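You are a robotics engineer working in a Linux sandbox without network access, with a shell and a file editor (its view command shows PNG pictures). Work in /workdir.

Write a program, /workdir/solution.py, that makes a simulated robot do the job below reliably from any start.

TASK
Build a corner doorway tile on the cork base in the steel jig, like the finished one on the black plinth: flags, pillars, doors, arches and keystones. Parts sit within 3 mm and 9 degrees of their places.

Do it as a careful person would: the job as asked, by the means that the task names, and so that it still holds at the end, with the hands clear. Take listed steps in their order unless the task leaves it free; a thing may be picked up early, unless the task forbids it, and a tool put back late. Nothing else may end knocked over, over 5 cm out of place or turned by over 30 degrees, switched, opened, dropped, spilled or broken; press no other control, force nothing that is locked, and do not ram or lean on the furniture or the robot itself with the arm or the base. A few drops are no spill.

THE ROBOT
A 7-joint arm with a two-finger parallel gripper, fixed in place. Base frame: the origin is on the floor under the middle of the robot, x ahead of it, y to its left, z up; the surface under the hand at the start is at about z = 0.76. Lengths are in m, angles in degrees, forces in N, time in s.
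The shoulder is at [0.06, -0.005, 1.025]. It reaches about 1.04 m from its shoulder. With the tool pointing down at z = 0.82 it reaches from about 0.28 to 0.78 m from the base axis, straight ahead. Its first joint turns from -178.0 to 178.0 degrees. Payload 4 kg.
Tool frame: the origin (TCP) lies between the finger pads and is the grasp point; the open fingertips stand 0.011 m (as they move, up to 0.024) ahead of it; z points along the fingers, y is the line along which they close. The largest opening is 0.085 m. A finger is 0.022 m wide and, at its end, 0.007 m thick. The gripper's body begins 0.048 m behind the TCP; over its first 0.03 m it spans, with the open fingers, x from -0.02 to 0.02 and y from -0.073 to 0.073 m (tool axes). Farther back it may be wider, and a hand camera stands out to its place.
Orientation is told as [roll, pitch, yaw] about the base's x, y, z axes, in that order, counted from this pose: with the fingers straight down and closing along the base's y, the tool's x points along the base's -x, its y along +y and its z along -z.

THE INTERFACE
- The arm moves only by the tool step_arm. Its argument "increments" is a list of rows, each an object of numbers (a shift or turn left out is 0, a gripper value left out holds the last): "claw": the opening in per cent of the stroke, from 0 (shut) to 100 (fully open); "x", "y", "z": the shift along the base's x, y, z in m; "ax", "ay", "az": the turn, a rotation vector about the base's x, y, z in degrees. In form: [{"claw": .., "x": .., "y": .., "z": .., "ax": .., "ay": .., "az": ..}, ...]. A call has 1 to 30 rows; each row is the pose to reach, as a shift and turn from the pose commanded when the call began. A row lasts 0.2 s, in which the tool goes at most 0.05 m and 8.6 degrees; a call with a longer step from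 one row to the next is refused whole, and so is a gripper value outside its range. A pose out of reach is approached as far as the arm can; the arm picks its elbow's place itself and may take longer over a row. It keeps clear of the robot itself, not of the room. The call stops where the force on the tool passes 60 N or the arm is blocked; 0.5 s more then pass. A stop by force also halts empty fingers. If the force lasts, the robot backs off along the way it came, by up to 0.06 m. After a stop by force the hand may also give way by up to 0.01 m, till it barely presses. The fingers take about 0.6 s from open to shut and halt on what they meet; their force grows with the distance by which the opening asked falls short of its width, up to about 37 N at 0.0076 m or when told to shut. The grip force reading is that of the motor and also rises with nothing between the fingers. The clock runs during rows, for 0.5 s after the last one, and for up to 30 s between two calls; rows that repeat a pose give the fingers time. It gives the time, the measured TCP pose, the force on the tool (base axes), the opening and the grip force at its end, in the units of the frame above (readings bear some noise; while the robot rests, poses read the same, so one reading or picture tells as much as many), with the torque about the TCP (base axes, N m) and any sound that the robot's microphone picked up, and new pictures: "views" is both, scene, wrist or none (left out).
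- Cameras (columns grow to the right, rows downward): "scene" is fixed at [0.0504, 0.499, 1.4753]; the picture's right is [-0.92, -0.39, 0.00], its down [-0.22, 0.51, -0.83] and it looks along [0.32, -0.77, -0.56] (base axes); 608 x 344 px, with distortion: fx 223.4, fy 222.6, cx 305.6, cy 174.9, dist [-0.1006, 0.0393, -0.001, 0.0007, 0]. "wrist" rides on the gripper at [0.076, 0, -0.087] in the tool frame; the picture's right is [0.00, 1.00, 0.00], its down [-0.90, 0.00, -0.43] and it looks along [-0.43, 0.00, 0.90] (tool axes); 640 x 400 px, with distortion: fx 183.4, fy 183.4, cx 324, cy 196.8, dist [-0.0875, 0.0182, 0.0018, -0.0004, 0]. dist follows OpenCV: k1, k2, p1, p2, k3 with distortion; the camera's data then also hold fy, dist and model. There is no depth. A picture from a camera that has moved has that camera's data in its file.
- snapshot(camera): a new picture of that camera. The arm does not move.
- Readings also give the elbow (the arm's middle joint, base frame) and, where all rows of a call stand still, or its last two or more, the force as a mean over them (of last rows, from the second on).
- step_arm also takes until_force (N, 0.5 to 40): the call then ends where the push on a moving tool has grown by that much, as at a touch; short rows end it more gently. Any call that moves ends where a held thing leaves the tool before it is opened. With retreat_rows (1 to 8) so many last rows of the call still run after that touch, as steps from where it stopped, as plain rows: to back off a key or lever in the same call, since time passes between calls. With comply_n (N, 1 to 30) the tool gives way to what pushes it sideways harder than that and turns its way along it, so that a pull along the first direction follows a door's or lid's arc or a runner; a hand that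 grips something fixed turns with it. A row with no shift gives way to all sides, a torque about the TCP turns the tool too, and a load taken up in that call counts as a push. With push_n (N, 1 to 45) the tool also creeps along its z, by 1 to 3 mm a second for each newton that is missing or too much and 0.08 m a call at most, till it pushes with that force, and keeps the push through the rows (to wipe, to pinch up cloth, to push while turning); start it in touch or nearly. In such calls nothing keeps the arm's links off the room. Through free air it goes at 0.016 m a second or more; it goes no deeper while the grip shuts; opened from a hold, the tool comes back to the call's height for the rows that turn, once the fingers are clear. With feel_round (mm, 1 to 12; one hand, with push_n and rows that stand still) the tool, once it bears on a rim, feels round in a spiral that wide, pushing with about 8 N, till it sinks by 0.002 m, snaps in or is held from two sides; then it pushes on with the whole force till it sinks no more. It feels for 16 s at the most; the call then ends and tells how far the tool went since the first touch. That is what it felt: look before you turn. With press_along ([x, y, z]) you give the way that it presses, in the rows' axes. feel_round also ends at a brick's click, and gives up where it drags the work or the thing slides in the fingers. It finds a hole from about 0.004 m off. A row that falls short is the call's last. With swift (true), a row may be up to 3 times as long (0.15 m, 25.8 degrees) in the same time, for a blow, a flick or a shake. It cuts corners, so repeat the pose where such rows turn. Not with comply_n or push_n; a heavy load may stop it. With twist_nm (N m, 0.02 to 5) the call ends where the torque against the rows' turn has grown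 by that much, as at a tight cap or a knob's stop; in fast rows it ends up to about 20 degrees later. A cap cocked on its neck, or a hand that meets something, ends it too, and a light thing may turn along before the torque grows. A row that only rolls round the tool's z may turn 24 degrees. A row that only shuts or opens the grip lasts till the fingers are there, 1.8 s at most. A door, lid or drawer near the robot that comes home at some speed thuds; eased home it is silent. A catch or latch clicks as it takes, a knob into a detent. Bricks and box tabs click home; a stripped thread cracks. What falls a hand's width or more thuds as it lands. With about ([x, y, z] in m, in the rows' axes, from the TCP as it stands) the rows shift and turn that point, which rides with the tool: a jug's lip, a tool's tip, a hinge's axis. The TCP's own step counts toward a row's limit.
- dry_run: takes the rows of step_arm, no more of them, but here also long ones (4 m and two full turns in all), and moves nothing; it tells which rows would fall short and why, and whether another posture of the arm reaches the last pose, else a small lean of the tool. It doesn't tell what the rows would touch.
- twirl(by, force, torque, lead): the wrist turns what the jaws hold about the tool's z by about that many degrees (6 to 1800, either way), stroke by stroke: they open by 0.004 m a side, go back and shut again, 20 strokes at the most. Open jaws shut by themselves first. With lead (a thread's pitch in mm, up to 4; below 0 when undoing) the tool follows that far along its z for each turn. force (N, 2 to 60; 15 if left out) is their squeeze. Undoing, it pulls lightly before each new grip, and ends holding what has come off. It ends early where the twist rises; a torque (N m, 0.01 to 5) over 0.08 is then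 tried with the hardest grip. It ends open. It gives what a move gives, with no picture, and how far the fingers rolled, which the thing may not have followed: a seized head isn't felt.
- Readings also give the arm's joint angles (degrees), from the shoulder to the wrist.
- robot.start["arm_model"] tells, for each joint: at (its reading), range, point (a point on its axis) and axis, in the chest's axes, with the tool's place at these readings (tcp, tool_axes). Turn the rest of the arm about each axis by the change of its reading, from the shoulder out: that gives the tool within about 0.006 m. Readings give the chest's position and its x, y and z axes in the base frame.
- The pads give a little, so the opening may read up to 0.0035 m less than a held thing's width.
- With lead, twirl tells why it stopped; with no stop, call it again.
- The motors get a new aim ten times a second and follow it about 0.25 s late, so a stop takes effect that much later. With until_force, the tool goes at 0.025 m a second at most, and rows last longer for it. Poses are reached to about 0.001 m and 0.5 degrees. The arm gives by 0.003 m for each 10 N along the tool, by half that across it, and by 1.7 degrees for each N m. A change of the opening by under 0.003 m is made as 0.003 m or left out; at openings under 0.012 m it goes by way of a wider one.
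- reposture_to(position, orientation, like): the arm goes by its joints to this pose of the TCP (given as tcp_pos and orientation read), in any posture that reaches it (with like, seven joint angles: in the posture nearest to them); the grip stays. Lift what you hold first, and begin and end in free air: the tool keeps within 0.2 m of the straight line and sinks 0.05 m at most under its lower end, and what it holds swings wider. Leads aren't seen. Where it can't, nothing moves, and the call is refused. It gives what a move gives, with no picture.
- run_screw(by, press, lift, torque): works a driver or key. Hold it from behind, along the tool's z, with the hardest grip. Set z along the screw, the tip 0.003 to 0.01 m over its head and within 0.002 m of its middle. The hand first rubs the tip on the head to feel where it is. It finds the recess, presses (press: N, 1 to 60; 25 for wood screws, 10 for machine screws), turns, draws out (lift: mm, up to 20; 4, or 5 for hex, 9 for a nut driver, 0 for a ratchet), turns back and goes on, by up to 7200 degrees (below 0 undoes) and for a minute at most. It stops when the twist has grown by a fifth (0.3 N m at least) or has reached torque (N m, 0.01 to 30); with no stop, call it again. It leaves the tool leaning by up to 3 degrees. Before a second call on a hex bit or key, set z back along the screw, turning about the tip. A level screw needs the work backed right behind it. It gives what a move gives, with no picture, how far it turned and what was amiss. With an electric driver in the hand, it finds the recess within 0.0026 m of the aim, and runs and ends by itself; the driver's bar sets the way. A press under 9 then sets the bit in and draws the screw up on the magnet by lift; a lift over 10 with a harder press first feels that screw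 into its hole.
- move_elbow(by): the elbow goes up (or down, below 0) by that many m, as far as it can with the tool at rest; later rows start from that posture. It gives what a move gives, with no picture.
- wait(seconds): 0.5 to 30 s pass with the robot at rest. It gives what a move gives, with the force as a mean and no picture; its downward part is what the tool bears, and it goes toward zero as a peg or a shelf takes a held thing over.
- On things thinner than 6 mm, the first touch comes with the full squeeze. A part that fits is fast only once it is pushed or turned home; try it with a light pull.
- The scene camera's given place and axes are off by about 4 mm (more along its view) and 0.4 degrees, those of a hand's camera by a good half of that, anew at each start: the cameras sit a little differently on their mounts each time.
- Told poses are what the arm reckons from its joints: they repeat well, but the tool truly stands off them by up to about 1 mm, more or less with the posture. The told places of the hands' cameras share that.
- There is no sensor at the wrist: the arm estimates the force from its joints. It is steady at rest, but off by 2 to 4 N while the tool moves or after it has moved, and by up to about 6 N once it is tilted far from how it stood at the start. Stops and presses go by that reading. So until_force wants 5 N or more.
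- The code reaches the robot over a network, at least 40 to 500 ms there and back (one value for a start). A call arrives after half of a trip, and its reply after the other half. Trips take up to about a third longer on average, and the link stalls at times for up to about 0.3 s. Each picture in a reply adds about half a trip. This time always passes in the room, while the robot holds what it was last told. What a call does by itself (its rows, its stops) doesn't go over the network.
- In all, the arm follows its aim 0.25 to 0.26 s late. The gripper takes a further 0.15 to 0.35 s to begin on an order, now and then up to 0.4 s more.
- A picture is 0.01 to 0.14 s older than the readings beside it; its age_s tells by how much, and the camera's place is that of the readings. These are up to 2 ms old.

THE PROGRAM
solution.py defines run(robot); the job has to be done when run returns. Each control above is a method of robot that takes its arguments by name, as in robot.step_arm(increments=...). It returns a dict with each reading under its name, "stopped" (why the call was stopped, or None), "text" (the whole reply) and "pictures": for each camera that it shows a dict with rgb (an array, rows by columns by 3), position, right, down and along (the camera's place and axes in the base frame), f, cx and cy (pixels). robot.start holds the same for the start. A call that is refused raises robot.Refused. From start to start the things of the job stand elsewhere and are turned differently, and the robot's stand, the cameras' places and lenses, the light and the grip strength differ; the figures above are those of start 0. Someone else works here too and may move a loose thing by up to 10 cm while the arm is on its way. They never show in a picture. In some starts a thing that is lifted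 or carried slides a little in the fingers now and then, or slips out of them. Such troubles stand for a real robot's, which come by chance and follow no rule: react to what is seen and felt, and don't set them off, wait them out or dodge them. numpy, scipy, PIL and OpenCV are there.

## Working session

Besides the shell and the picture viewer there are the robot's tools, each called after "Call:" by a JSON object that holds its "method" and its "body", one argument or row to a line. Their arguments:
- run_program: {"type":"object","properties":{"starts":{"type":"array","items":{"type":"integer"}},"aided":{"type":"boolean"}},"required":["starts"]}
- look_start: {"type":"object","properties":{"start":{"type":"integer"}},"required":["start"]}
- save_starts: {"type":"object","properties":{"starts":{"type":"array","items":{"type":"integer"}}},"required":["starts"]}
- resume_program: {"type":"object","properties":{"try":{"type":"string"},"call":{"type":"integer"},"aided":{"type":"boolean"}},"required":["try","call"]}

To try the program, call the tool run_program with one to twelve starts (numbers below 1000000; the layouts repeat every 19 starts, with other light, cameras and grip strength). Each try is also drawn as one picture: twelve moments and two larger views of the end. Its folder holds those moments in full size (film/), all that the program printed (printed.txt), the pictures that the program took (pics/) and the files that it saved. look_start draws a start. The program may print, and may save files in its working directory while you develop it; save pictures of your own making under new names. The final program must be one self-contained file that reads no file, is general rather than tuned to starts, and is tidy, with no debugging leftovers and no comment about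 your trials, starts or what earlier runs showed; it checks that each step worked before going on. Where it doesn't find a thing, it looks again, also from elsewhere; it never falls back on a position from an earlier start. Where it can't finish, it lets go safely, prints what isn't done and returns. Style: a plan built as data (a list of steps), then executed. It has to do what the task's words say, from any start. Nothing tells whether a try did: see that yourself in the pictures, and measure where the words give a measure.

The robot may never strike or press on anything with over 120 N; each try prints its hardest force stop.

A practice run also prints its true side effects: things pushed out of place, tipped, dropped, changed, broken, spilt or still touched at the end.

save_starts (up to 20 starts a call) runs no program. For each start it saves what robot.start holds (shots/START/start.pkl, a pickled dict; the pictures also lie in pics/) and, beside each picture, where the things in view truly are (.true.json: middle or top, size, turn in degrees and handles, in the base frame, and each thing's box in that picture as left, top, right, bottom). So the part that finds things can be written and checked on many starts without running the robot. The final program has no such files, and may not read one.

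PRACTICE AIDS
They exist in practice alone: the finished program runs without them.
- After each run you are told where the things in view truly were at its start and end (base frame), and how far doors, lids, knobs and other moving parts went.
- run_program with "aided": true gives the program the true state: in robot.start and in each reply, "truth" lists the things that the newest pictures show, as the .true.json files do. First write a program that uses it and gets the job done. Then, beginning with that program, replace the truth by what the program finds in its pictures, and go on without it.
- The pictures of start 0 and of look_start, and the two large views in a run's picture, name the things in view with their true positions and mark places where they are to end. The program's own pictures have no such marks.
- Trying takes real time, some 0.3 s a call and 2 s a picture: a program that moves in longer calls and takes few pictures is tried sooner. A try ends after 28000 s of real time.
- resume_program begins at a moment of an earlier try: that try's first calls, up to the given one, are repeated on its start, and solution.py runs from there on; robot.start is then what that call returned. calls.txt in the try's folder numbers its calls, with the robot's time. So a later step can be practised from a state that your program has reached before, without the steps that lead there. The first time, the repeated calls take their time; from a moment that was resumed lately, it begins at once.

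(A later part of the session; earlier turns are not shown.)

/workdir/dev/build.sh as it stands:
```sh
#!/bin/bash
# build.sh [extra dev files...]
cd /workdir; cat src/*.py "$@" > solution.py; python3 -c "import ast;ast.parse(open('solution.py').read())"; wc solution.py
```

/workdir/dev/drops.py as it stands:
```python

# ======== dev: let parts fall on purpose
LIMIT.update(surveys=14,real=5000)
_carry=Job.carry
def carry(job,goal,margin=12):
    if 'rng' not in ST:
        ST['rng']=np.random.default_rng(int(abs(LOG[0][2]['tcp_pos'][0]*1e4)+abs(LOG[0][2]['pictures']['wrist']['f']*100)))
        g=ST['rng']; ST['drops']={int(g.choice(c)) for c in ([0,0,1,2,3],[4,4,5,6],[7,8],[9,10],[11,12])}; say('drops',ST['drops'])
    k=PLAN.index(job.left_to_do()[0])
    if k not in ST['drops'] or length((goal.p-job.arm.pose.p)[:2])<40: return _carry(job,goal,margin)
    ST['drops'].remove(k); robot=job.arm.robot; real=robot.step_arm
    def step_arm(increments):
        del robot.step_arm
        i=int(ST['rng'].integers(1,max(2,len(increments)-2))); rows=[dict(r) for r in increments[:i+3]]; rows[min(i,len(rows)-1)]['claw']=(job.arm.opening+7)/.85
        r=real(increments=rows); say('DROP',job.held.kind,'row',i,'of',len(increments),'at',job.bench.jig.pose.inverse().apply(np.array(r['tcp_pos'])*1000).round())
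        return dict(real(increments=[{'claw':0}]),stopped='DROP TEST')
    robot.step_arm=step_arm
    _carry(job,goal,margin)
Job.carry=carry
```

```bash
cd /workdir; cat src/c_vision.py src/d_search.py
```

```text
# ---------------------------------------------------------------- pictures and model fitting

def blur(image, sigma):
    return cv2.GaussianBlur(image, (0, 0), sigma, borderType=cv2.BORDER_REPLICATE)


def grow(mask, by):
    return cv2.dilate(mask.astype(np.uint8), cv2.getStructuringElement(cv2.MORPH_ELLIPSE, (2 * by + 1,) * 2)) > 0


def features(colour):
    """Log brightness and warmth per brightness, each scaled to its usual scatter."""
    bright = colour[..., 0] + 0.25
    warm = colour[..., 1] / bright
    return np.dstack([np.log(bright) / 0.09, warm / (1 + 2.5 * np.abs(warm)) / 0.025])


class Camera:
    """The hand camera: its told mount, the error of that mount, and its blur in pixels."""
    mount = Pose(np.array([75.7, 0, -86.9]), ry(-25.5) @ rz(90))

    def __init__(self):
        self.error, self.blur = np.zeros(6), 0.8


def told_pose(data):
    axes = np.column_stack([data['right'], data['down'], data['along']])
    return Pose(1000 * np.array(data['position']), Rotation.from_matrix(axes).as_matrix())


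class Picture:
    def __init__(self, data, camera, opening):
        self.data, self.camera, self.told = data, camera, told_pose(data)
        self.tool = self.told @ camera.mount.inverse()
        rgb = data['rgb'].astype(np.float32)
        self.free = np.ones(rgb.shape[:2], np.uint8)
        for spans in hand_boxes(opening)[:7]:
            outline = cv2.convexHull(np.int32(self.project(self.tool.apply(box_points(spans, 12)))))
            cv2.fillConvexPoly(self.free, outline, 0)
        self.free = cv2.erode(self.free, np.ones((3, 3), np.uint8), borderValue=0)
        glare = (rgb.min(2) > 225) & (rgb.max(2) > 252)
        rgb /= self.mat_colour(rgb)
        bright = rgb.mean(2)
        green = blur(rgb[..., 1] - 1.2 * bright, 1.0) > 0.03
        warm = np.select([glare, green], [bright * STEEL[1] / STEEL[0], -0.4 * bright], rgb[..., 0] - rgb[..., 2])
        self.colour = np.dstack([bright, warm])

    def mat_colour(self, rgb):
        pixels = blur(rgb, 1.5)[::3, ::3][self.free[::3, ::3] > 0] + 0.5
        coolness = pixels[:, 2] / pixels[:, 0]
        mat = np.median(pixels[coolness >= np.percentile(coolness, 75)], axis=0)
        for _ in range(3):
            ratio = pixels / mat
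            bright = ratio.mean(1, keepdims=True)
            like = (np.abs(bright[:, 0] - 1) < 0.35) & (np.abs(ratio / bright - 1).max(1) < 0.05)
            if like.any():
                mat = np.median(pixels[like], axis=0)
        return mat

    @property
    def pose(self):
        return self.told @ Pose(self.camera.error[:3], Rotation.from_rotvec(self.camera.error[3:]).as_matrix())

    def project(self, points):
        q = self.pose.inverse().apply(points)
        z = np.maximum(q[..., 2], 1e-3)
        x, y = q[..., 0] / z, q[..., 1] / z
        k1, k2, p1, p2, k3 = self.data['dist']
        r = x * x + y * y
        g = 1 + r * (k1 + r * (k2 + r * k3))
        u = self.data['cx'] + self.data['f'] * (x * g + 2 * p1 * x * y + p2 * (r + 2 * x * x))
        v = self.data['cy'] + self.data['fy'] * (y * g + p1 * (r + 2 * y * y) + 2 * p2 * x * y)
        return np.clip(np.stack([u, v], -1), -3000, 3000).astype(np.float32)

    def sample(self, image, pixels, how=cv2.INTER_LINEAR):
        return cv2.remap(image, pixels, None, how)

    def shows(self, points):
        """The share of these points that lies in the picture and clear of the hand."""
        return self.sample(self.free, self.project(points[None]), cv2.INTER_NEAREST).mean()


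Layer = namedtuple('Layer', 'near colour side')


class Crop:
    """A picture resampled as if its camera looked straight at a point, with the known things drawn to match."""

    def __init__(self, picture, centre, radius, step, others=()):
        eye = picture.pose
        along = unit(centre - eye.p)
        right = unit(np.cross(eye.R[:, 1], along))
        self.frame = Pose(eye.p, np.column_stack([right, np.cross(along, right), along]))
        depth = length(centre - eye.p)
        self.step, self.focal = step, depth / step
        self.half = int(radius / math.sqrt(max(0.3, 1 - (radius / depth) ** 2)) / step) + 1
        self.slopes = np.arange(-self.half, self.half + 1, dtype=np.float32) / np.float32(self.focal)
        self.rays = np.stack(np.broadcast_arrays(self.slopes, self.slopes[:, None], np.float32(1)), -1)
        pixels = picture.project(self.frame.apply(self.rays * depth))
        zoom = max(0.05, math.sqrt(abs(np.linalg.det(pixels[self.half:, self.half:][[0, 1], [1, 0]] - pixels[self.half, self.half]))))
        smoothing = max(0.01, 0.45 * math.sqrt(max(0, zoom ** 2 - 1)))
        self.blur = math.hypot(picture.camera.blur, smoothing) / zoom
        colour = blur(picture.colour, smoothing) if smoothing > 0.3 else picture.colour
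        self.seen = np.maximum(picture.sample(colour, pixels), np.float32([0, -9]))
        self.valid = picture.sample(picture.free, pixels, cv2.INTER_NEAREST) > 0
        size = self.valid.shape
        layer = Layer(np.zeros(size, np.float32), np.full(size + (2,), MAT, np.float32), np.zeros(size, int))
        self.behind = self.draw(layer, others)

    def project(self, points):
        q = self.frame.inverse().apply(points)
        return q[..., :2] / np.maximum(q[..., 2:], 1.0) * self.focal + self.half

    def bare(self):
        """Where the crop shows the bare mat."""
        bright, warm = np.moveaxis(blur(self.seen, 0.8), -1, 0)
        return (np.abs(warm) < 0.03 + 0.045 * bright) & (bright < 1.6) & (bright > 0.35)

    def draw(self, base, bodies):
        """Cast the crop's rays at bodies, over what is drawn already; near is the inverse depth."""
        near, colour, side = base.near.copy(), base.colour.copy(), base.side.copy()
        for body in bodies:
            shape, pose = body.shape, self.frame.inverse() @ body.pose
            middle = pose.apply(shape.centre)
            if length(middle[:2]) - 1.5 * shape.radius > 1.42 * self.slopes[-1] * middle[2]:
                continue
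            normals = shape.planes[:, :3] @ pose.R.T
            offsets = normals @ pose.p - shape.planes[:, 3]
            planes = np.float32(normals / np.where(offsets == 0, 1e-6, offsets)[:, None])
            face = np.full(near.shape, -1)
            for corners, own in shape.pieces:
                q = pose.apply(corners)
                outline = q[:, :2] / np.maximum(q[:, 2:], 1.0) * self.focal + self.half
                (x0, y0), (x1, y1) = np.maximum(outline.min(0), 0).astype(int), np.maximum(outline.max(0) + 1, 0).astype(int)
                front, (a, b, c) = offsets[own] < 0, planes[own].T[..., None, None]
                hits = a * self.slopes[x0:x1] + (b * self.slopes[y0:y1, None] + c)
                if hits.size and front.any():
                    entries = hits[front]
                    entry = entries.min(0)
                    met = entry > np.maximum(hits[~front].max(0), near[y0:y1, x0:x1])
                    near[y0:y1, x0:x1][met] = entry[met]
                    face[y0:y1, x0:x1][met] = own.start + np.flatnonzero(front)[entries[:, met].argmin(0)]
            met = face >= 0
            faces = face[met]
            points = pose.inverse().apply(self.rays[met] / near[met][:, None])
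            height = np.maximum(points @ body.pose.R[2] + body.pose.p[2] - TABLE, 0)
            aside = 1 - (shape.planes[:, :3] @ body.pose.R[2])[faces]
            shade = np.maximum(0.25, 1 - aside * (0.34 + 0.25 * np.exp(-height / 7)))
            colour[met] = shape.colour_at(points, faces) * np.c_[shade, shade * (1 + body.glow * aside * np.exp(-height / 45))]
            side[met] = side.max() + 1 + shape.side_of[faces]
        return Layer(near, colour, side)

    def expected(self, layer, softness=0.0):
        """The layer as this camera would show it, each side lit as brightly as it is seen."""
        sides, weight, prior = layer.side.ravel(), self.valid.ravel(), 12 / self.step ** 2
        gains = ((np.bincount(sides, weight * self.seen[..., 0].ravel()) + prior)
                 / (np.bincount(sides, weight * blur(layer.colour[..., 0], self.blur).ravel()) + prior))
        lit = layer.colour * np.float32(np.clip(gains, 0.5, 1.6))[layer.side][..., None]
        return features(blur(lit, math.hypot(self.blur, softness / self.step)))

    def misfit(self, expected, softness=0.0):
        """Seen minus expected, with most of the broad shading taken out."""
        seen = blur(self.seen, softness / self.step) if softness else self.seen
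        rest = (features(seen) - expected) * self.valid[..., None]
        return (rest - np.float32([0.85, 0.4]) * blur(rest, 3.5 / self.step)) * self.valid[..., None]

    def pull(self, bodies, about, softness):
        """Normal equations for the twist about a point that makes bodies fit this crop better."""
        layer = self.draw(self.behind, bodies)
        own = layer.near > self.behind.near
        zone = grow(own, math.ceil((1.0 + 1.5 * softness) / self.step)) & self.valid
        zone &= cv2.dilate(layer.near * own, np.ones((2 * math.ceil((1.0 + 1.5 * softness) / self.step) + 1,) * 2)) > 0.97 * layer.near
        if not zone.any():
            return np.zeros((6, 6)), np.zeros(6)
        expected = self.expected(layer, softness)
        rest = self.misfit(expected, softness)[zone]
        size = 2 * math.ceil((1.0 + 1.5 * softness) / self.step) + 1
        near = np.where(own, layer.near, cv2.dilate(layer.near * own, np.ones((size, size))))[zone]
        gx, gy = (cv2.Sobel(expected, -1, *order, ksize=1, scale=0.5)[zone] for order in ((1, 0), (0, 1)))
        rays = self.rays[zone]
        shift = np.stack([-gx, -gy, gx * rays[:, :1] + gy * rays[:, 1:2]], -1) * (self.focal * near)[:, None, None] @ self.frame.R.T
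        arms = self.frame.apply(rays / near[:, None]) - about
        slope = np.concatenate([shift, np.cross(arms[:, None], shift)], -1).reshape(-1, 6)
        weighted = slope.T * (self.step ** 2 / (1 + (rest.ravel() / 2) ** 2))
        return weighted @ slope, weighted @ rest.ravel()

    def costs(self, bodies):
        """The misfit round the bodies without them and with them."""
        layer = self.draw(self.behind, bodies)
        zone = grow(layer.near > self.behind.near, math.ceil(3 / self.step)) & self.valid
        return np.array([np.log1p((self.misfit(self.expected(drawn))[zone] / 2) ** 2).sum()
                         for drawn in (self.behind, layer)]) * self.step ** 2


ON_TABLE = np.eye(6)[:, [0, 1, 5]]
LEVEL = np.eye(6)[:, [0, 1, 2, 5]]
ANY_WAY = np.eye(6)


class Fit(namedtuple('Fit', 'bodies gain quality')):
    """gain is the misfit that the bodies take away, quality its share of all the misfit round them."""

    @property
    def body(self):
        return self.bodies[0]


def fit(bodies, crops, freedom, softnesses):
    """Move bodies, as one, to where they best explain the crops."""
    if not crops:
        return Fit(bodies, 0.0, 0.0)
    lever = np.array([1, 1, 1] + [bodies[0].shape.radius] * 3)
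    for softness in softnesses:
        about = bodies[0].centre
        H, b = map(sum, zip(*(crop.pull(bodies, about, softness) for crop in crops)))
        twist = freedom @ np.linalg.solve(freedom.T @ (H + np.diag(2.0 * lever ** 2)) @ freedom, freedom.T @ b) * 1.3
        twist /= max(1, length(twist * lever) / (1 + 2 * softness))
        bodies = [body.at(body.pose.twisted(twist, about)) for body in bodies]
    without, within = sum(crop.costs(bodies) for crop in crops)
    return Fit(bodies, without - within, (without - within) / (without + 1))


def calibrate(camera, jig, pictures):
    """Find the error of the camera's mount, its blur and the jig's place together."""
    prior = np.diag([1 / 2.0 ** 2] * 3 + [1 / 0.004 ** 2] * 3 + [0] * 3) * 400
    for step, softness in [(2.0, 4), (2.0, 3), (2.0, 2), (2.0, 2), (1.5, 1), (1.0, 1), (1.0, 0), (0.7, 0), (0.7, 0), (0.7, 0)]:
        H, b = prior.copy(), -prior @ np.r_[camera.error, 0, 0, 0]
        for picture in pictures:
            own_H, own_b = Crop(picture, jig.centre, 95, step).pull([jig], jig.centre, softness)
            eye, arm = picture.pose, jig.centre - picture.pose.p
            effect = np.c_[-np.block([[eye.R, np.cross(eye.R.T, arm).T], [np.zeros((3, 3)), eye.R]]), ON_TABLE]
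            H, b = H + effect.T @ own_H @ effect, b + effect.T @ own_b
        change = np.linalg.solve(H, b) * 1.2
        camera.error = camera.error + change[:6]
        jig = jig.at(jig.pose.twisted(ON_TABLE @ change[6:], jig.centre))
        if softness == 0 and step == 1.0:
            misfits = {}
            for camera.blur in np.arange(0.5, 1.9, 0.15):
                misfits[camera.blur] = sum(Crop(picture, jig.centre, 95, 1.0).costs([jig])[1] for picture in pictures[:2])
            camera.blur = min(misfits, key=misfits.get)
    return jig


# ---------------------------------------------------------------- finding things

def nearest_views(pictures, point, count=4):
    around_point = point + 15 * np.vstack([np.eye(3), -np.eye(3)])
    showing = [picture for picture in pictures if picture.shows(around_point) > 0.8]
    return sorted(showing, key=lambda picture: length(picture.pose.p - point))[:count]


def refine(body, views, others, freedom, softnesses=(2, 1, 1, 0.5, 0, 0), step=0.8):
    return fit([body], [Crop(view, body.centre, body.shape.radius + 12, step, others) for view in views], freedom, softnesses)


def resting(kind, place, rests, every=15):
    return [lying(kind, rz(yaw) @ aligning(up, UP), place) for up in rests for yaw in range(0, 360, every)]


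def quarter_turned(body, kind):
    """A part of some kind in the place of a body, in each attitude that is steady and about whole quarter turns from the body's."""
    floor = min(FLOORS, key=lambda height: abs(body.corners[:, 2].min() - TABLE - height))
    for R, up in itertools.product(body.pose.R @ Rotation.create_group('O').as_matrix(), SHAPES[kind].rests):
        if angle_between(R[2], up) < 25:
            turned = lying(kind, aligning(R @ up, UP) @ R, body.centre)
            yield turned.at(turned.pose.shifted(floor * UP))


def tumbled(kind, centre, every=20):
    """A body in attitudes spread evenly over all that there are."""
    count = int(41250 / every ** 2)
    ups = [ry(math.degrees(math.acos(1 - (2 * k + 1) / count))) @ rz(137.5 * k) for k in range(count)]
    return [Body(kind, Pose(centre - rz(yaw) @ R @ SHAPES[kind].centre, rz(yaw) @ R)) for R in ups for yaw in range(0, 360, every)]


def shifts_within(reach, pitch, heights=(0,)):
    steps = np.arange(-reach, reach + 0.1, pitch)
    return np.array(list(itertools.product(steps, steps, heights)))


def match(guesses, shifts, pictures, others, step):
    """Slide a drawing of each guess over the pictures; give the guesses at their best shifts, best first."""
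    centre = np.mean([guess.centre for guess in guesses], axis=0)
    size = max(guess.shape.radius + length(guess.centre - centre) for guess in guesses) + 3 * step
    reach = np.linalg.norm(shifts, axis=1).max()
    costs = np.zeros((2, len(guesses), len(shifts)), np.float32)
    for picture in pictures:
        crop, stencil = Crop(picture, centre, size + reach, step, others), Crop(picture, centre, size, step)
        plain = features(blur(crop.behind.colour, crop.blur + 0.5))
        seen = features(blur(crop.seen, 0.5))
        seen, plain = np.where(crop.valid[..., None], seen, plain) * TRUST, plain * TRUST
        energy, unexplained = (seen ** 2).sum(2), ((seen - plain) ** 2).sum(2)
        places = (crop.project(centre + shifts) - stencil.half).T[::-1]
        for k, guess in enumerate(guesses):
            layer = stencil.draw(stencil.behind, [guess])
            own, ring = layer.near > 0, grow(layer.near > 0, 2)
            drawn = features(blur(layer.colour, crop.blur + 0.5)) * TRUST * own[..., None]
            inside, outside = np.float32(own), np.float32(ring & ~own)
            rim, body = (cv2.matchTemplate(unexplained, mask, cv2.TM_CCORR) for mask in (outside, inside))
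            likeness = cv2.matchTemplate(seen, drawn, cv2.TM_CCORR)
            left = cv2.matchTemplate(energy, inside, cv2.TM_CCORR) - 2 * likeness + (drawn ** 2).sum()
            for row, cost in enumerate((left + rim, body + rim)):
                costs[row, k] += ndimage.map_coordinates(cost, places, order=1, mode='nearest')
    shares = (costs[0] + 1) / (costs[1] + 1)
    return [(guesses[k].at(guesses[k].pose.shifted(shifts[shares[k].argmin()])), shares[k].min()) for k in np.argsort(shares.min(1))]


TRUST = np.float32([0.6, 1.0])


def identify(guesses, shifts, views, others, freedom, keep=6):
    """The best fit that comes of the few most promising of many guesses."""
    chosen = []
    for guess, share in match(guesses, shifts, views[:3], others, 1.6):
        if share > 0.75 or len(chosen) == keep:
            break
        if all(guess.kind != other.kind or length(turn_between(guess.pose.R, other.pose.R)) > 35 for other in chosen):
            chosen.append(guess)
    rough = sorted((refine(guess, views[:3], others, freedom, (3, 2, 1, 1), 1.3) for guess in chosen), key=merit, reverse=True)
    fine = [refine(found.body, views, others, freedom, (1, 0.5, 0, 0)) for found in rough[:1 + keep // 3]]
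    return max(fine, key=merit, default=Fit(guesses[:1], 0.0, 0.0))


def merit(found):
    return found.quality * abs(found.gain) ** 0.25


def as_held(part, pivot, down, picture, others):
    """The part where it is seen to have slid or pivoted between the pads; only a clear change counts."""
    axis, flag = picture.tool.R[:, 1], part.kind in FLAGS
    freedom = np.array([np.r_[down, 0, 0, 0], np.r_[np.cross(axis, part.centre - pivot), axis]]).T
    guesses = [part.at(part.pose.twisted(np.r_[0, 0, 0, angle * axis], pivot)) for angle in np.radians(range(-24, 25, 3))]
    likely = [guess for guess, _ in match(guesses, np.outer(np.arange(-3, 12 if flag else 24), down), [picture], others, 1.0)[:4]]
    crops = [Crop(picture, part.centre + 8 * down, part.shape.radius + 18, 0.5, others)]
    still = fit([part], crops, freedom, ())

    def benefit(found):
        change = length(found.body.centre - part.centre) / 300 + length(turn_between(part.pose.R, found.body.pose.R)) / 300
        return min(found.quality - still.quality, (found.gain - still.gain) / (abs(found.gain) + 100)) - change

    best = max((fit([start], crops, freedom, (1.5, 1, 0.5, 0, 0, 0)) for start in [part] + likely), key=benefit)
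    return best.body if benefit(best) > (0.07 if flag else 0.035) else part


def beyond(now, before):
    """How far features lie outside all that another picture shows at and next to each pixel."""
    kernel = np.ones((3, 3))
    return np.linalg.norm(np.maximum(0, np.maximum(now - cv2.dilate(before, kernel), cv2.erode(before, kernel) - now)), axis=2)


Blob = namedtuple('Blob', 'centre size places')


class Chart:
    """The table from above: where it ends, and how high the things on it stand that have no model."""
    CELL, SIZE, LEVELS, TALLEST = 2.0, 600, np.arange(3.0, 130, 6), 128

    def __init__(self, centre, pictures):
        self.origin = centre[:2] - self.CELL * self.SIZE / 2
        votes = np.zeros((2, self.SIZE, self.SIZE))
        for picture in pictures:
            crop, bare, _ = self.read(picture, [])
            votes += [self.warp(crop, bare, 0), self.warp(crop, crop.valid, 0)]
        labels, _ = ndimage.label(~grow(votes[0] < np.maximum(2, 0.8 * votes[1]), 3))
        sizes = np.bincount(labels.ravel())[1:]
        mat = self.places(*np.nonzero(np.isin(labels, 1 + np.flatnonzero(sizes > 0.1 * sizes.max()))))
        self.table = grow(self.cover(mat), 3)
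        self.unseen = ~grow(self.cover(np.vstack([mat, SHOULDER])), 3)
        self.clear, self.odd = np.zeros((2, len(self.LEVELS), self.SIZE, self.SIZE), np.uint8)
        self.clutter = np.float32(self.TALLEST * self.table)
        self.first_views, self.first_known = [], []

    def cells(self, points):
        """Row and column indices under points."""
        cells = np.clip(np.rint((points[..., :2] - self.origin) / self.CELL).astype(int), 0, self.SIZE - 1)
        return cells[..., 1], cells[..., 0]

    def places(self, rows, columns):
        return np.stack([self.origin[0] + self.CELL * columns, self.origin[1] + self.CELL * rows, TABLE + 0.0 * rows], -1)

    def cover(self, points):
        outline = cv2.convexHull(np.int32(np.rint((points[:, :2] - self.origin) / self.CELL)))
        return cv2.fillConvexPoly(np.zeros((self.SIZE, self.SIZE), np.uint8), outline, 1) > 0

    def warp(self, crop, image, height, flags=cv2.WARP_INVERSE_MAP):
        """What a crop that looks straight down shows behind each cell at a height."""
        a, b, c = crop.project(self.places(np.array([0, 0, 1]), np.array([0, 1, 0])) + height * UP)
        size = (self.SIZE, self.SIZE) if flags else crop.valid.shape
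        warped = cv2.warpAffine(np.float32(image), np.column_stack([b - a, c - a, a]), size, flags=flags)
        return warped > 0 if image.dtype == bool else warped

    @staticmethod
    def read(picture, known):
        """A view straight down, where it shows bare mat, and where something that isn't known."""
        height = picture.pose.p[2] - TABLE
        crop = Crop(picture, at_height(picture.pose.p, TABLE), 0.84 * height, height / 170, known)
        bare, unknown = crop.bare(), crop.valid & ~grow(crop.behind.near > 0, 3)
        return crop, bare & unknown, ~bare & unknown

    def carve(self, pictures, known):
        """Whatever no picture looks through to the bare mat may be solid; what is out of view stays as it was."""
        self.clear[:] = self.odd[:] = 0
        views = np.zeros_like(self.clear[0])
        for picture in pictures:
            crop, bare, strange = self.read(picture, known)
            on_table = self.warp(crop, ~grow(~self.table, 2), 0, flags=0)
            bare = ~grow(~bare, 1) & on_table
            views += self.warp(crop, crop.valid, self.LEVELS[0])
            for k, height in enumerate(self.LEVELS):
                self.clear[k] += self.warp(crop, bare, height)
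                self.odd[k] += self.warp(crop, strange & on_table, height)
        solid = np.logical_and.accumulate(self.clear == 0)
        occupied = ndimage.binary_opening(solid[0] & (self.odd[0] >= 2), iterations=2) | (solid[0] & (views < 2) & (self.clutter > 0))
        self.clutter = np.float32(occupied * np.minimum(solid.sum(0) * 6 + 3, np.where(self.clutter > 0, self.clutter, self.TALLEST)))

    def blobs(self):
        solid = ((self.odd[1:4] >= 2) & (self.odd[1:4] >= 4 * np.int16(self.clear[1:4]))).any(0) & self.table
        labels, _ = ndimage.label(ndimage.binary_opening(solid, iterations=2))
        for k, box in enumerate(ndimage.find_objects(labels), 1):
            rows, columns = np.nonzero(labels[box] == k)
            places = self.places(rows + box[0].start, columns + box[1].start)
            centre, size, _ = cv2.minAreaRect(np.float32(places[:, :2]))
            yield Blob(at_height(centre, TABLE), np.sort(size), places)

    def novelty(self, picture, first, known):
        """A view straight down, and how far it is from both the known bodies and the first view from there."""
        crop, _, strange = self.read(picture, known)
        now = features(blur(crop.seen, 0.7))
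        novelty = np.where(crop.behind.near > 0, beyond(now, crop.expected(crop.behind, 0.7 * crop.step)), 3 * strange)
        old = self.read(first, self.first_known)[0]
        change = beyond(now, features(blur(old.seen, 0.7)))
        vacated = (old.behind.near > 0) & (crop.behind.near == 0)
        return crop, blur(np.float32(np.minimum(np.minimum(novelty, 3), np.where(vacated, 3, change))), 1.0)

    def is_old(self, found):
        """Whether a find is only something that lay there from the first."""
        views = nearest_views(self.first_views, found.body.centre)
        return refine(found.body, views, self.first_known, ON_TABLE, ()).quality > max(0.2, found.quality - 0.25)

    def suspects(self, pictures, known):
        """The places where most views show something new, the plainest first."""
        levels = self.LEVELS[:18]
        total, count = np.zeros((2, len(levels), self.SIZE, self.SIZE), np.float32)
        for picture, first in zip(pictures, self.first_views):
            crop, novelty = self.novelty(picture, first, known)
            for k, height in enumerate(levels):
                open_view = self.warp(crop, crop.valid & (crop.behind.near * (crop.frame.p[2] - TABLE - height) < 1), height)
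                total[k] += self.warp(crop, novelty, height) * open_view
                count[k] += open_view
        top = ndimage.maximum_filter(self.heights(known, 0) - TABLE, 7)
        scores = total / (count + 0.7) * (levels[:, None, None] < top + 16) * self.table
        score = blur(scores.max(0), 1.5)
        places = []
        while len(places) < 6 and score.max() > 0.5:
            peak = np.unravel_index(score.argmax(), score.shape)
            labels, _ = ndimage.label(score > 0.6 * score[peak])
            rows, columns = np.nonzero(labels == labels[peak])
            near = np.hypot(rows - peak[0], columns - peak[1]) < 70 / self.CELL
            rows, columns = rows[near], columns[near]
            profile = scores[:, rows, columns].sum(1)
            middle = self.places(rows, columns).mean(0) + UP * np.average(levels, weights=profile ** 4)
            places.append((score[rows, columns].sum(), middle))
            score[grow(self.cover(self.places(rows, columns)), 4)] = 0
        return [place for _, place in sorted(places, key=lambda weighed: -weighed[0])]

    def heights(self, bodies, leeway):
        """How high each cell is built up with these bodies; carving overrates the clutter, low things most, so it gets some leeway."""
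        clutter = self.clutter - np.float32(np.where(self.clutter < 60, leeway, min(leeway, 10)))
        heights = np.where(self.unseen, np.float32(160), np.maximum(clutter, 0)) + TABLE
        for body in bodies:
            for corners, _ in body.shape.pieces:
                corners = body.pose.apply(corners)
                np.maximum(heights, corners[:, 2].max(), out=heights, where=self.cover(corners))
        return heights


def plan_size(kind):
    return np.sort(np.ptp(SHAPES[kind].corners[:, :2], axis=0))


def tiles(places, pitch):
    """The middles of the squares that these places fill."""
    _, tile, counts = np.unique(np.floor((places - places.min(0)) / pitch), axis=0, return_inverse=True, return_counts=True)
    return [places[tile == k].mean(0) for k in np.flatnonzero(counts > 12)]
```

```bash
cd /workdir; cat dev/chooses.py dev/harness.py dev/drops2.py; ls runs | tail -50; cut -c1-150 src/y_patterns.py | head -30
```

```text
"""chooses.py RUNS: plan every step on the first survey's findings"""
LIB=1; exec(open('/workdir/dev/resurvey.py').read())
for name in sys.argv[1:]:
    R=Run(name); S,first,pics,b=start(R); b0=bench_of(S[0]); b0.chart=b.chart; b0.find_doors(pics); b0.chart.carve(pics,b0.bodies())
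    job=Job.__new__(Job); job.bench=b0; job.failed=[]; job.frame=b0.jig.pose; out=[]
    for k,step in enumerate(PLAN):
        for n in range(4):
            try: t0=time.time(); known,p,g,target=job.choose(sorted((x for x in b0.loose if x.kind==step.kind),key=lambda x:length(x.centre-b0.jig.centre)),seating_grasps(step,b0.seat(step),b0.jig.centre,Terrain(b0.chart,b0.bodies(),4,12)))
            except (Stuck,Surprise) as e: out.append(f'{k}:STUCK {e}'); break
            tool=p.pose@g.tool; gap=Terrain(b0.chart,b0.bodies(but=known),0).gap(tool.apply(hand_points(round(g.opening))))
            lean=angle_between(tool.R[:,2],-UP)
            if target is not None or g.slack<7 or gap<0 or lean>1: out.append(f"{k}:{'direct' if target is None else 'turn'}{lean:.0f} {time.time()-t0:.0f}s q4 {posture(b0.seat(step).pose@g.tool)[3]:.0f} s{g.slack} gap {gap:.0f} at {b0.jig.pose.inverse().apply(p.centre).round()[:2]}")
            b0.replace(known,*([target] if target else []))
            if target is None: break
        b0.built.append(step)
    print(name,int(name[-3:])%19,*out,sep=' | ',flush=True)


# ======== dev harness
import pickle, time, traceback, os
cv2.setNumThreads(1)
np.set_printoptions(precision=1, suppress=True, linewidth=200)
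KIND={'holed floor flag':'holed flag','plain floor flag':'plain flag','corner pillar':'pillar','door jamb':'jamb','plank door':'door','stone arch':'arch','ochre keystone':'keystone','steel tile jig':'jig','slotted parts holder':'holder'}
LOG=[]; EV=[]; ST={'t':0,'n':0,'truth':None}; DIAG=[]
def wrap(angle, period=360.0): return (angle + period / 2) % period - period / 2
def say(*a): DIAG.append(f"[{ST['n']} {ST['t']:.0f}s] "+' '.join(map(str,a)))
_print=print
def print(*a): say('##',*a); _print(f"[{ST['n']}]",*[str(x)[:110] for x in a])
class Spy:
    def __init__(s,r): s.r=r; s.start=r.start; s.Refused=r.Refused; LOG.append(('start',{},r.start))
    def __getattr__(s,name):
        def call(**kw):
            r=getattr(s.r,name)(**kw); ST['n']+=1; ST['t']=r.get('time_s',ST['t']); LOG.append((name,kw,r))
            if r.get('truth'): ST['truth']=r['truth']
            if r.get('sound'): say('sound',r['sound'])
            return r
        return call
def state(job):
    b=job.bench
    return dict(jig=tuple(b.jig.pose),loose=[(x.kind,tuple(x.pose)) for x in b.loose],built=[PLAN.index(s) for s in b.built],
                held=job.held and (job.held.kind,tuple(job.held.pose)),cam=(job.arm.camera.error,job.arm.camera.blur),n=ST['n']) if b else None
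def vs_truth(body):
    c=[t for t in ST['truth'] or [] if KIND.get(t['name'])==body.kind]
    if not c: return ''
    t=min(c,key=lambda t:length(np.array(t['centre'])*1000-body.centre))
    return f"truth d {np.array(t['centre'])*1000-body.centre} yaw {wrap(t['yaw']-heading(body.pose.R[:,0])):.1f} tilt {t['tilt']}"
def wrapm(cls,name,after):
    f=getattr(cls,name)
    def g(self,*a,**k):
        t0=time.process_time(); r=f(self,*a,**k); after(self,r,time.process_time()-t0,*a,**k); return r
    setattr(cls,name,g)
LAST={}
_fit=fit
def fit(*a):
    LAST['fit']=r=_fit(*a); return r
def jf(job,body): return job.bench.jig.pose.inverse().apply(body.centre).round()
JOB=[]
def a_survey(job,r,dt):
    say('survey',f'{dt:.0f}s cpu','missing',job.bench.missing(),'built',len(job.bench.built),'cam',job.arm.camera.error*[1,1,1,57,57,57],f'{job.arm.camera.blur:.2f}',[(b.kind[:3],*map(int,jf(job,b)),round(b.tilt)) for b in job.bench.loose if b.tilt>.1]); EV.append(('survey',state(job)))
wrapm(Job,'survey',a_survey)
wrapm(Job,'choose',lambda job,r,dt,parts,seating: r and say('==',job.left_to_do()[0].name,f'{dt:.1f}s','at',jf(job,r[1]),f'r {length((r[1].centre-SHOULDER)[:2]):.0f}','up',r[1].pose.R[2],'slack',r[2].slack,f'direct lean {angle_between(r[2].tool.R[:,2],-UP):.0f}' if r[3] is None else f"turn: close {r[2].tool.R[:,1]} slants {angle_between((r[1].pose@r[2].tool).R[:,2],-UP):.0f} {angle_between((r[3].pose@r[2].tool).R[:,2],-UP):.0f} -> up {r[3].pose.R[2]} at {jf(job,r[3])}"))
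wrapm(Bench,'reconsider',lambda b,r,dt,body,views: ST.get('taking') and (say('  examine',f'q {r.quality:.2f} moved',r.body.centre-body.centre,f'{length(turn_between(body.pose.R,r.body.pose.R)):.1f}',vs_truth(r.body)),EV.append(('examine',state(JOB[0]),(r.body.kind,tuple(r.body.pose))))))
wrapm(Job,'take',lambda job,r,dt,part,grasp: r and say('  took',f'w {job.arm.opening:.1f}','hold-nominal',job.held.centre-grasp.tool.inverse().apply(part.shape.centre)))
_take=Job.take
def take(job,*a):
    ST['taking']=1
    try:
        r=_take(job,*a)
        if r: EV.append(('took',state(job)))
        return r
    finally: ST['taking']=0
Job.take=take
wrapm(Chart,'suspects',lambda c,r,dt,*a: say('  suspects',*[JOB[0].bench.jig.pose.inverse().apply(p).round() for p in r]))
wrapm(Job,'drag_clear',lambda job,r,dt,part: say('  DRAG from',jf(job,part),'tool z',job.bench.jig.pose.R.T@job.arm.pose.R[:,2],'forces',[l[2].get('ft_force') for l in LOG[-3:]],[l[2].get('tcp_pos') for l in LOG[-3:]],[l[2].get('stopped') for l in LOG[-3:]]))
wrapm(Job,'press',lambda job,r,dt,step: say('  PRESS'))
wrapm(Job,'insert',lambda job,r,dt,step: r or print('regrasp',step.name))
LIMIT={'real':3600,'surveys':8}
_sv=Job.survey
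def survey(job):
    ST['surveys']=ST.get('surveys',0)+1
    if ST['surveys']>LIMIT['surveys'] or time.time()-ST['t0']>LIMIT['real']: raise Stuck('DEV LIMIT')
    _sv(job)
Job.survey=survey
_rj=Bench.refit_jig
def refit_jig(b,*a,**k):
    j=b.jig
    try: _rj(b,*a,**k)
    finally: say('  jig',f"q {LAST['fit'].quality:.2f}",b.jig.pose.p-j.pose.p,f'{turn_between(j.pose.R,b.jig.pose.R)[2]:.1f} z {b.jig.pose.p[2]-TABLE:.1f}')
Bench.refit_jig=refit_jig
_mh=Job.measure_hold
def measure_hold(job,p):
    h=job.held; st=state(job); LAST['like']=[]
    try: _mh(job,p)
    finally:
        step=job.left_to_do()[0]
        say('  hold','same' if length(job.held.pose.p-h.pose.p)<.01 else 'CHANGED',(job.held.pose.p-h.pose.p)[[0,2]],f'{turn_between(h.pose.R,job.held.pose.R)[1]:.1f}','to seat',job.in_hand().centre-job.bench.seat(step).centre,vs_truth(job.in_hand())); EV.append(('hold',st,state(job)))
Job.measure_hold=measure_hold
_fi=Arm.feel_in
def feel_in(arm,w):
    p,t=arm.pose.p,ST['t']; job=JOB[0]; d=job.in_hand().centre-job.bench.seat(job.left_to_do()[0]).centre; _fi(arm,w); say('  FEEL',w,'from',d,'went',arm.pose.R.T@(arm.pose.p-p),f"{ST['t']-t:.0f}s")
Arm.feel_in=feel_in
wrapm(Bench,'misplacement',lambda b,r,dt,step,views: (say('  sits',step.name,f'q {r[0].quality:.2f}',b.jig.pose.R.T@(r[0].body.centre-b.seat(step).centre),f'{r[2]:.1f}',vs_truth(b.seat(step)) if len(views)==2 else ''),EV.append(('sits',state(JOB[0]),PLAN.index(step),len(views)))))
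_id=identify
def identify(guesses,*a,**k):
    r=_id(guesses,*a,**k)
    if len(guesses)>16 and r.quality>.25 and ST['surveys']>1: say('    id',r.body.kind,f'q {r.quality:.2f} g {r.gain:.0f}',jf(JOB[0],r.body),r.body.pose.R[2])
    return r
_build=Job.build
def build(job):
    try: _build(job)
    except Stuck: raise
    except Exception: _print(traceback.format_exc()[-1200:]); say(traceback.format_exc()); raise
Job.build=build
_init=Job.__init__
def init(job,robot): JOB[:]=[job]; _init(job,robot)
Job.__init__=init
_run=run
def run(robot):
    ST['t0']=t0=time.time(); say(os.getcwd(),list(robot.start))
    try: _run(Spy(robot))
    except Exception: _print(traceback.format_exc()[-1500:]); say(traceback.format_exc())
    finally:
        _print(f"calls {ST['n']} sim {ST['t']:.0f}s real {time.time()-t0:.0f}s cpu {time.process_time():.0f}s feels {sum('FEEL' in d for d in DIAG)}")
        if not os.environ.get('REPLAY'):
            pickle.dump((LOG,EV),open('log.pkl','wb')); open('diag.txt','w').write('\n'.join(DIAG)+'\n')
def verdict():
    T=[t for l in LOG[-14:] for t in l[2].get('truth') or []]; J=[t for t in T if t['name']=='steel tile jig']
    if not J: return 'no truth'
    jig=level_pose(J[-1]['centre'][0]*1000,J[-1]['centre'][1]*1000,TABLE,J[-1]['yaw']); out=[]
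    for step in PLAN:
        seat=Body(step.kind,jig@level_pose(*step.place,step.yaw)); c=[t for t in T if KIND.get(t['name'])==step.kind]
        if not c: out.append(step.name+' unseen'); continue
        t=min(c,key=lambda t:length(np.array(t['centre'])*1000-seat.centre)); d=length(np.array(t['centre'])*1000-seat.centre)
        a=abs(wrap(t['yaw']-heading(seat.pose.R[:,0]),{'door':180,'keystone':180,'plain flag':90}.get(step.kind,360)))
        if d>2.5 or a>5 or t['tilt']>5: out.append(f"{step.name} {d:.1f}mm {a:.0f} tilt {t['tilt']}")
    return 'TRUTH '+('; '.join(out)[:300] or 'all seated')+f" | peak force {max(length(l[2].get('ft_force',[0])) for l in LOG):.0f}"
_run2=run
def run(robot):
    _run2(robot); _print(verdict())

# ======== dev: let parts fall on purpose
LIMIT.update(surveys=12,real=4200)
_carry=Job.carry
def carry(job,goal,margin=12):
    if 'rng' not in ST:
        ST['rng']=np.random.default_rng(int(abs(LOG[0][2]['tcp_pos'][0]*1e4)+abs(LOG[0][2]['pictures']['wrist']['f']*100)))
        g=ST['rng']; ST['drops']={int(g.choice(c)) for c in g.permutation(np.array(([0,1,2,3],[4,5,6],[7,8],[9,10],[11,12]),object))[:4]}; say('drops',ST['drops'])
    k=PLAN.index(job.left_to_do()[0])
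    if k not in ST['drops'] or length((goal.p-job.arm.pose.p)[:2])<40 or length((goal.p-job.bench.jig.centre)[:2])>60: return _carry(job,goal,margin)
    ST['drops'].remove(k); robot=job.arm.robot; real=robot.step_arm
    def step_arm(increments):
        if length((job.arm.pose.p+1000*np.array([increments[-1][a] for a in 'xyz'])-goal.p)[:2])>3: return real(increments=increments)
        del robot.step_arm
        i=max(1,len(increments)-1-int(ST['rng'].integers(0,5))); rows=[dict(r) for r in increments[:i+3]]; rows[min(i,len(rows)-1)]['claw']=(job.arm.opening+7)/.85
        r=real(increments=rows); say('DROP',job.held.kind,'row',i,'of',len(increments),'at',job.bench.jig.pose.inverse().apply(np.array(r['tcp_pos'])*1000).round())
        return dict(real(increments=[{'claw':0}]),stopped='DROP TEST')
    robot.step_arm=step_arm
    _carry(job,goal,margin)
Job.carry=carry
024_start397
024_start398
024_start399
024_start400
024_start401
024_start402
024_start403
025_start404
025_start405
025_start406
025_start407
025_start408
025_start409
025_start410
025_start411
026_start401
026_start404
026_start407
026_start410
027_start404
027_start410
028_start404
028_start410
029_start402
029_start404
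029_start410
030_start412
030_start413
030_start414
030_start415
030_start416
030_start417
030_start418
030_start419
030_start420
030_start421
030_start422
030_start423
031_start415
031_start422
031_start424
031_start425
031_start426
031_start427
031_start428
031_start429
031_start430
031_start431
031_start432
031_start433


# ---------------------------------------------------------------- the look of the parts
# The stones, joints and planks of each part: one palette index for each point of its skin, packed.

PATTERNED = ('plain flag', 'holed flag', 'pillar', 'jamb', 'door', 'arch')
PALETTE = np.float32([
    (0.40, 0.05), (0.51, 0.12), (0.54, 0.07), (0.59, 0.14), (0.65, 0.17), (0.67, 0.09), (0.79, 0.18), (0.82, 0.10),
    (0.96, 0.12), (1.13, 0.14), (1.27, 0.35), (1.31, 0.17), (1.47, 0.19), (1.65, 0.22), (1.74, 0.41), (1.82, 0.24),
    (2.03, 0.26), (2.37, 0.36), (0.59, 0.36), (0.94, 0.52), (1.16, 0.95), (1.30, 0.64), (1.44, 1.18), (1.83, 1.44)])
PATTERNS = """
LRx4!F+o`-Q&~vkJ8J+f_4ojP|Nq^90D%BtEPN|#9=<)DzF!{O9{?S&0SWAPXM5fE!Oy(<soMq^Dj3si>yFdgwy|dHde;<Ip6of<pzXZuyFKrBir2E+vIth*
jo!`OaJgGsvfGDUZ1=Br?_Tk8yN&mBz3+CN-+kwxecPkV%Xf4mu;u7!kP!qELQOyoJrIzDQ_`AwNMr_{P?8Fs$})z4XeB)&5QHRUGNup`CZYt>2{S1G1ye*q
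396s!X{vsZ14W-J?LLIN4HHmM-SM)Kp=m+n3W!|%E`wX1q%<iRPk(*jbx3P(d)=Jtg;_lLd1)JXp0avsr>Pj8t{+%K(_7rnFx~MG(HT#<J>}hGw7he--Ozjr
s^9?KhGGE%23eNta^!$wz;2XAIJa)6yRIdB=dg$N`=nZa_u6|0TFdTk^3PTtdQ>*uE=7}p1NphFVE?VGuRo)>=tT$)mb0O72&@ewPY}cq<&hDZCB;mdiJK8a
ZzB~V>dduEymgHPp1SBzqHQ2hE)~YcnpTtq=rVVjvH?o8e?k3v{`%LL2ezt+`lrUAk`jY809vZll%GWVuAg;bq@1Q8rFg7K1`oQf>c0H`eBQgibOyEt(sTjG
zdRp14%joIf|6`DV}Ovsq6#35G>s@i7zr;Pzf5jhT$pu-)&3^9&VO9^*9<m!ENqHX$p(heZ`IQgqE*GqL`q9tCa~(*L&;^Yz3VyKGR+XVa5ETb)}jj%e!qTj
2DwFS3ugrvVtXz4=A&JH98JSbuAwBNISjD8nZ15+(YVt}RS1>As;QL&nn;4tPUgiI`&VtegmxcB-u4@+>OO{$(mCVnr%yPyY9x=Mf|Lo5ZkfTmu>r_$r(Suz
@91TXfD2D2N0sLqymYB7l(CgUH+DK*!mw;ut<<|jX;|B2?pN4_V1;Q7Pj2qA;^k(La|JS@_oNebhUmPY@5VuR&8d~RnVHa~qhvj$iK|xE?JE5Cl}GC(E_$6y
@L+tC3tzOFOe*=+-r$pxnrBiH)O3Oi9iBUUxoFoOmuu>_-hFQUK}+M)^ap_}<MHt79PY@6$(oG$da{(vRs{6n2}CV(of(~M!ApYm1+)+%?G}~iipaE2Uwq5N
O}&V`l9kn<_24yW8Ma)${pa|1+edxs!gPvtzh2XL8CJo1yAs;vWm+^XG@^=#SMaj#wMuacBB%6M-uw}+R)<Q_6PXG8`22_L{!vHR>GSh{MN{a*@9_I?WtUPY
-#<IhxK^^lxIt8ir7*LBw8<j~V9{hE5W|Cl#u#CT3@IENI73C0+Ng@c7Q!IGX3Z?orWFh<t0A%qTq|%ANlPJ%R*1$JY{HrlrI6ZDOEj_2h00ZAKIf^TFEdRX
kir&OYUG(GK7Y01vxAd?WEv2|4q}*6$Y_KiRUA2T?B<+1BB;*}%eFCQJRUiYCmhF&DG;qHH)A=EI9HP(P@!XBU}>%XpaIPKfHOjMaq@u3FW2D;HxD)juVCa&
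)e%3}RauNS5&S{$9q_VOg7X%~e>hg6y<XQBjovub7b#3|w1?&TaBOK%Z1!N~hKURtFvDh+gdq=QwH-+na2n+cDoS;Bs;GoRlFL;jr77IA3{{ATsH`Bw91yGg
M3oq25bkKRgH4!d!4O#sG-gRr3ab!sHd&$_Z3sdPB^65}5JnaqIV{m-kGNFTl>Ew~xm8DJ!^c`YcdBU&B9w|eDi$NBY*)$N_FNi+DiY=7rFF*{M}L2a_4BcD
KVRMknk$`c-US>oj-+%-5n8AGZNl1G3^W%}`}F<yHXe}IKR$-aSMGbCE{<F+qeUnsZT%#cSXhd(LWzt$ewY@}DuOd6oNKu&@jonE-#Y7F_2*`eNC-l_nbQU1
B9TanL|PT`YjI-Un?<aPWpO+Cx>dzc1+Rua5Q>8So4Kw_!ltpR=;YP}2C)L6PmqchB^m~y=i4-!ogTiu8RsIio(Er!_Ok<BhJ#u7UB8)Ss3Dt{J(@Tf>@}5R
8v0=Pea$$Ythmc%rM`+pM1&H7wGg0Aci%Q^9*YPpPD1A1Dv}9yrB{SXL_{$Ug6xNHITT|fL{43wUFFua^z<Di70^I|fLK^Sfhg0hi*ackIeFeolryW@d1-@-
Yly7j87`WKz<A`}r?z|RoeAXo<?z-Hv-aZg?AE%Rh9`;;8_$w4AP6(!=IQvSyVOd`*A^*GX|y(7Kvk(Pta*8CmoxhHV0NAH8Bur96SQ?ln(+T>R!6OOH$rQa
kuG{;X{MB-iu4%zA!ByB#y#myaQB|o3?wY~3p2TEw(Qj`mrWK@#i}0jtt(LP#P7SRH7Kf$t-GqHNmO$hB{p(hHj1MO6{>PWO3~Zsvq#tD@7t(6eHYar*K@B^
```

```bash
cd /workdir; export OMP_NUM_THREADS=1 OPENBLAS_NUM_THREADS=1; sed -i 's/def carry(job,goal,margin=12)/def carry(job,goal,*margins)/; s/_carry(job,goal,margin)/_carry(job,goal,*margins)/g' dev/drops.py dev/drops2.py dev/stand.py; dev/build.sh dev/harness.py; python3 -c "import runpy;runpy.run_path('solution.py')"; ls runs | grep -E "^02[34]" | tr '\n' ' '; head -30 dev/resurvey.py
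```

```text
  1966  11137 107325 solution.py
023_start380 023_start381 023_start382 023_start383 023_start384 023_start385 023_start386 023_start387 023_start388 023_start389 023_start390 023_start391 024_start392 024_start393 024_start394 024_start395 024_start396 024_start397 024_start398 024_start399 024_start400 024_start401 024_start402 024_start403 """resurvey.py RUN [k...]: replay the first survey and later ones from a harness log."""
exec(open('/workdir/dev/rep.py').read())
def sweep_of(R,first,end):
    c=[n for n in R.pics(0,end+1)]; P=lambda n:told_pose(R.log[n][2]['pictures']['wrist']).p
    for i in range(len(c)-15,-1,-1):
        if all(length(P(a)-P(b))<6 for a,b in zip(c[i:i+15],first)): return c[i:i+15],c[i+15:]
def true_parts(R,ns):
    return {(KIND[t['name']],tuple(t['centre']),t['tilt']) for n in ns for t in R.truth(n) if t['name'] in KIND}
def report(f,T,b):
    t=min([t for t in T if t[0]==f.body.kind] or [('',(0,0,0),0)],key=lambda t:length(np.array(t[1])*1000-f.body.centre))
    return f"{f.body.kind} q {f.quality:.2f} at {b.jig.pose.inverse().apply(f.body.centre).round()} up {f.body.pose.R[2]} tilt {f.body.tilt:.0f}/{t[2]} err {length(np.array(t[1])*1000-f.body.centre):.1f}"
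def start(R):
    S=[e[1] for e in R.ev if e[0]=='survey']; allp=R.pics(1,S[0]['n']+1)
    k=next(i for i in range(len(allp)) if i>=7 and abs(R.pic(allp[i]).tool.p[2]-925)<4); first=allp[k:k+15]
    pics=[R.pic(n) for n in allp[k-8:k+15]]; b=Bench(Body('jig',Pose(*S[0]['jig']))); b.chart=Chart(b.jig.pose.p,pics)
    return S,first,pics,b
if not globals().get('LIB'):
    R=Run(sys.argv[1]); S,first,pics,b=start(R); ks=[int(k) for k in sys.argv[2:]]
    if 0 in ks:
        T=true_parts(R,first); adm=b.admit
        def admit(fs):
            for f in sorted(fs,key=lambda f:-f.quality):
                if f.quality>.3 and b.is_free(f.body.centre): print('  ',report(f,T,b))
            adm(fs)
        b.admit=admit; t=time.time(); b.take_stock(pics); print('missing',b.missing(),time.time()-t)
    chart=b.chart; b0=bench_of(S[0]); chart.first_views=[R.pic(n) for n in first]; chart.first_known=b0.bodies(); chart.carve(pics,b0.bodies())
    for k in ks:
        if k==0: continue
        ns,close=sweep_of(R,first,S[k]['n']); pics=[R.pic(n) for n in ns]; T=true_parts(R,ns)
        b=bench_of(S[k]); b.chart=chart; prev=bench_of(S[k-1])
```

```bash
cd /workdir; export OMP_NUM_THREADS=1 OPENBLAS_NUM_THREADS=1; (timeout 560 python3 dev/chooses.py 023_start38{0..9} > data/ch_a.txt 2>&1 &) ; timeout 560 python3 dev/chooses.py 023_start39{0,1} 024_start39{2..8} > data/ch_b.txt 2>&1; sleep 20; cat data/ch_a.txt data/ch_b.txt
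```

```text
023_start380 | 0 | 3:turn0 0s q4 78 s7 gap 3 at [-197.  100.] | 10:direct0 0s q4 83 s4 gap -3 at [-208.  -70.]
023_start381 | 1
023_start382 | 2 | 3:direct0 0s q4 82 s4 gap 5 at [-236.   87.] | 12:direct0 0s q4 83 s4 gap 4 at [-179.   27.]
023_start383 | 3 | 6:turn0 0s q4 102 s7 gap 9 at [ 256. -131.] | 12:turn10 1s q4 94 s7 gap -6 at [-241.   81.]
023_start384 | 4 | 0:direct0 0s q4 90 s4 gap -4 at [-230. -110.] | 1:direct0 0s q4 80 s4 gap -12 at [-209.  119.] | 6:turn0 0s q4 90 s7 gap 9 at [292.  -2.]
023_start385 | 5 | 2:turn0 0s q4 82 s7 gap 3 at [-91. 117.] | 3:turn20 0s q4 39 s7 gap 3 at [-187.  125.] | 12:turn20 1s q4 83 s4 gap 4 at [-208.   66.] | 12:turn50 0s q4 88 s7 gap 2 at [-150. -120.]
023_start386 | 6 | 6:turn0 0s q4 82 s7 gap 9 at [-88. -27.] | 12:turn10 0s q4 86 s7 gap -9 at [-221.  -21.]
023_start387 | 7 | 12:turn10 0s q4 81 s7 gap 9 at [-227.  131.]
023_start388 | 8
023_start389 | 9 | 0:turn20 0s q4 81 s7 gap 2 at [-213.  125.] | 12:turn20 0s q4 92 s7 gap 3 at [-97.  37.]
023_start390 | 10
023_start391 | 11 | 0:turn20 2s q4 74 s2.5 gap -6 at [-238.   83.] | 4:turn10 0s q4 82 s7 gap 27 at [-174.   99.]
024_start392 | 12 | 1:turn10 1s q4 104 s7 gap 3 at [  37. -125.] | 3:turn10 0s q4 99 s7 gap 3 at [ 160. -132.] | 11:direct0 0s q4 97 s4 gap -23 at [-206.   91.] | 12:turn10 0s q4 89 s7 gap 4 at [-182.   -3.]
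024_start393 | 13 | 3:turn30 0s q4 38 s7 gap -2 at [-118.  112.] | 3:direct5 0s q4 26 s7 gap 5 at [  -0. -120.] | 4:direct10 0s q4 43 s7 gap 37 at [ 82. -97.] | 5:direct15 0s q4 30 s7 gap 11 at [-142.   28.] | 7:direct30 0s q4 31 s7 gap 12 at [147. -44.] | 8:direct5 0s q4 43 s7 gap 21 at [155. -85.] | 9:direct30 0s q4 30 s7 gap 4 at [ 230. -141.] | 11:direct30 0s q4 28 s7 gap 4 at [154.  32.] | 12:direct5 0s q4 40 s7 gap 4 at [-212. -136.]
024_start394 | 14 | 2:turn0 0s q4 86 s7 gap -2 at [-206.  -78.] | 3:turn20 0s q4 83 s7 gap -9 at [-221.  134.] | 5:direct0 0s q4 77 s4 gap 2 at [  19. -164.] | 11:direct0 0s q4 72 s7 gap -1 at [-284. -121.] | 12:turn20 0s q4 102 s7 gap 3 at [ -11. -106.]
024_start395 | 15 | 3:turn10 0s q4 76 s7 gap 5 at [-205.   62.] | 12:turn0 0s q4 65 s7 gap 5 at [105.  14.]
024_start396 | 16 | 2:turn10 0s q4 82 s7 gap 3 at [-157.   86.] | 3:turn50 1s q4 0 s7 gap -0 at [-251.   81.] | 12:turn10 0s q4 69 s7 gap 9 at [-200.   29.]
024_start397 | 17
024_start398 | 18 | 0:turn10 0s q4 107 s7 gap 3 at [-243.  122.] | 5:direct0 0s q4 86 s4 gap 11 at [312. -64.] | 6:turn0 0s q4 92 s7 gap 11 at [-60. 109.]
```

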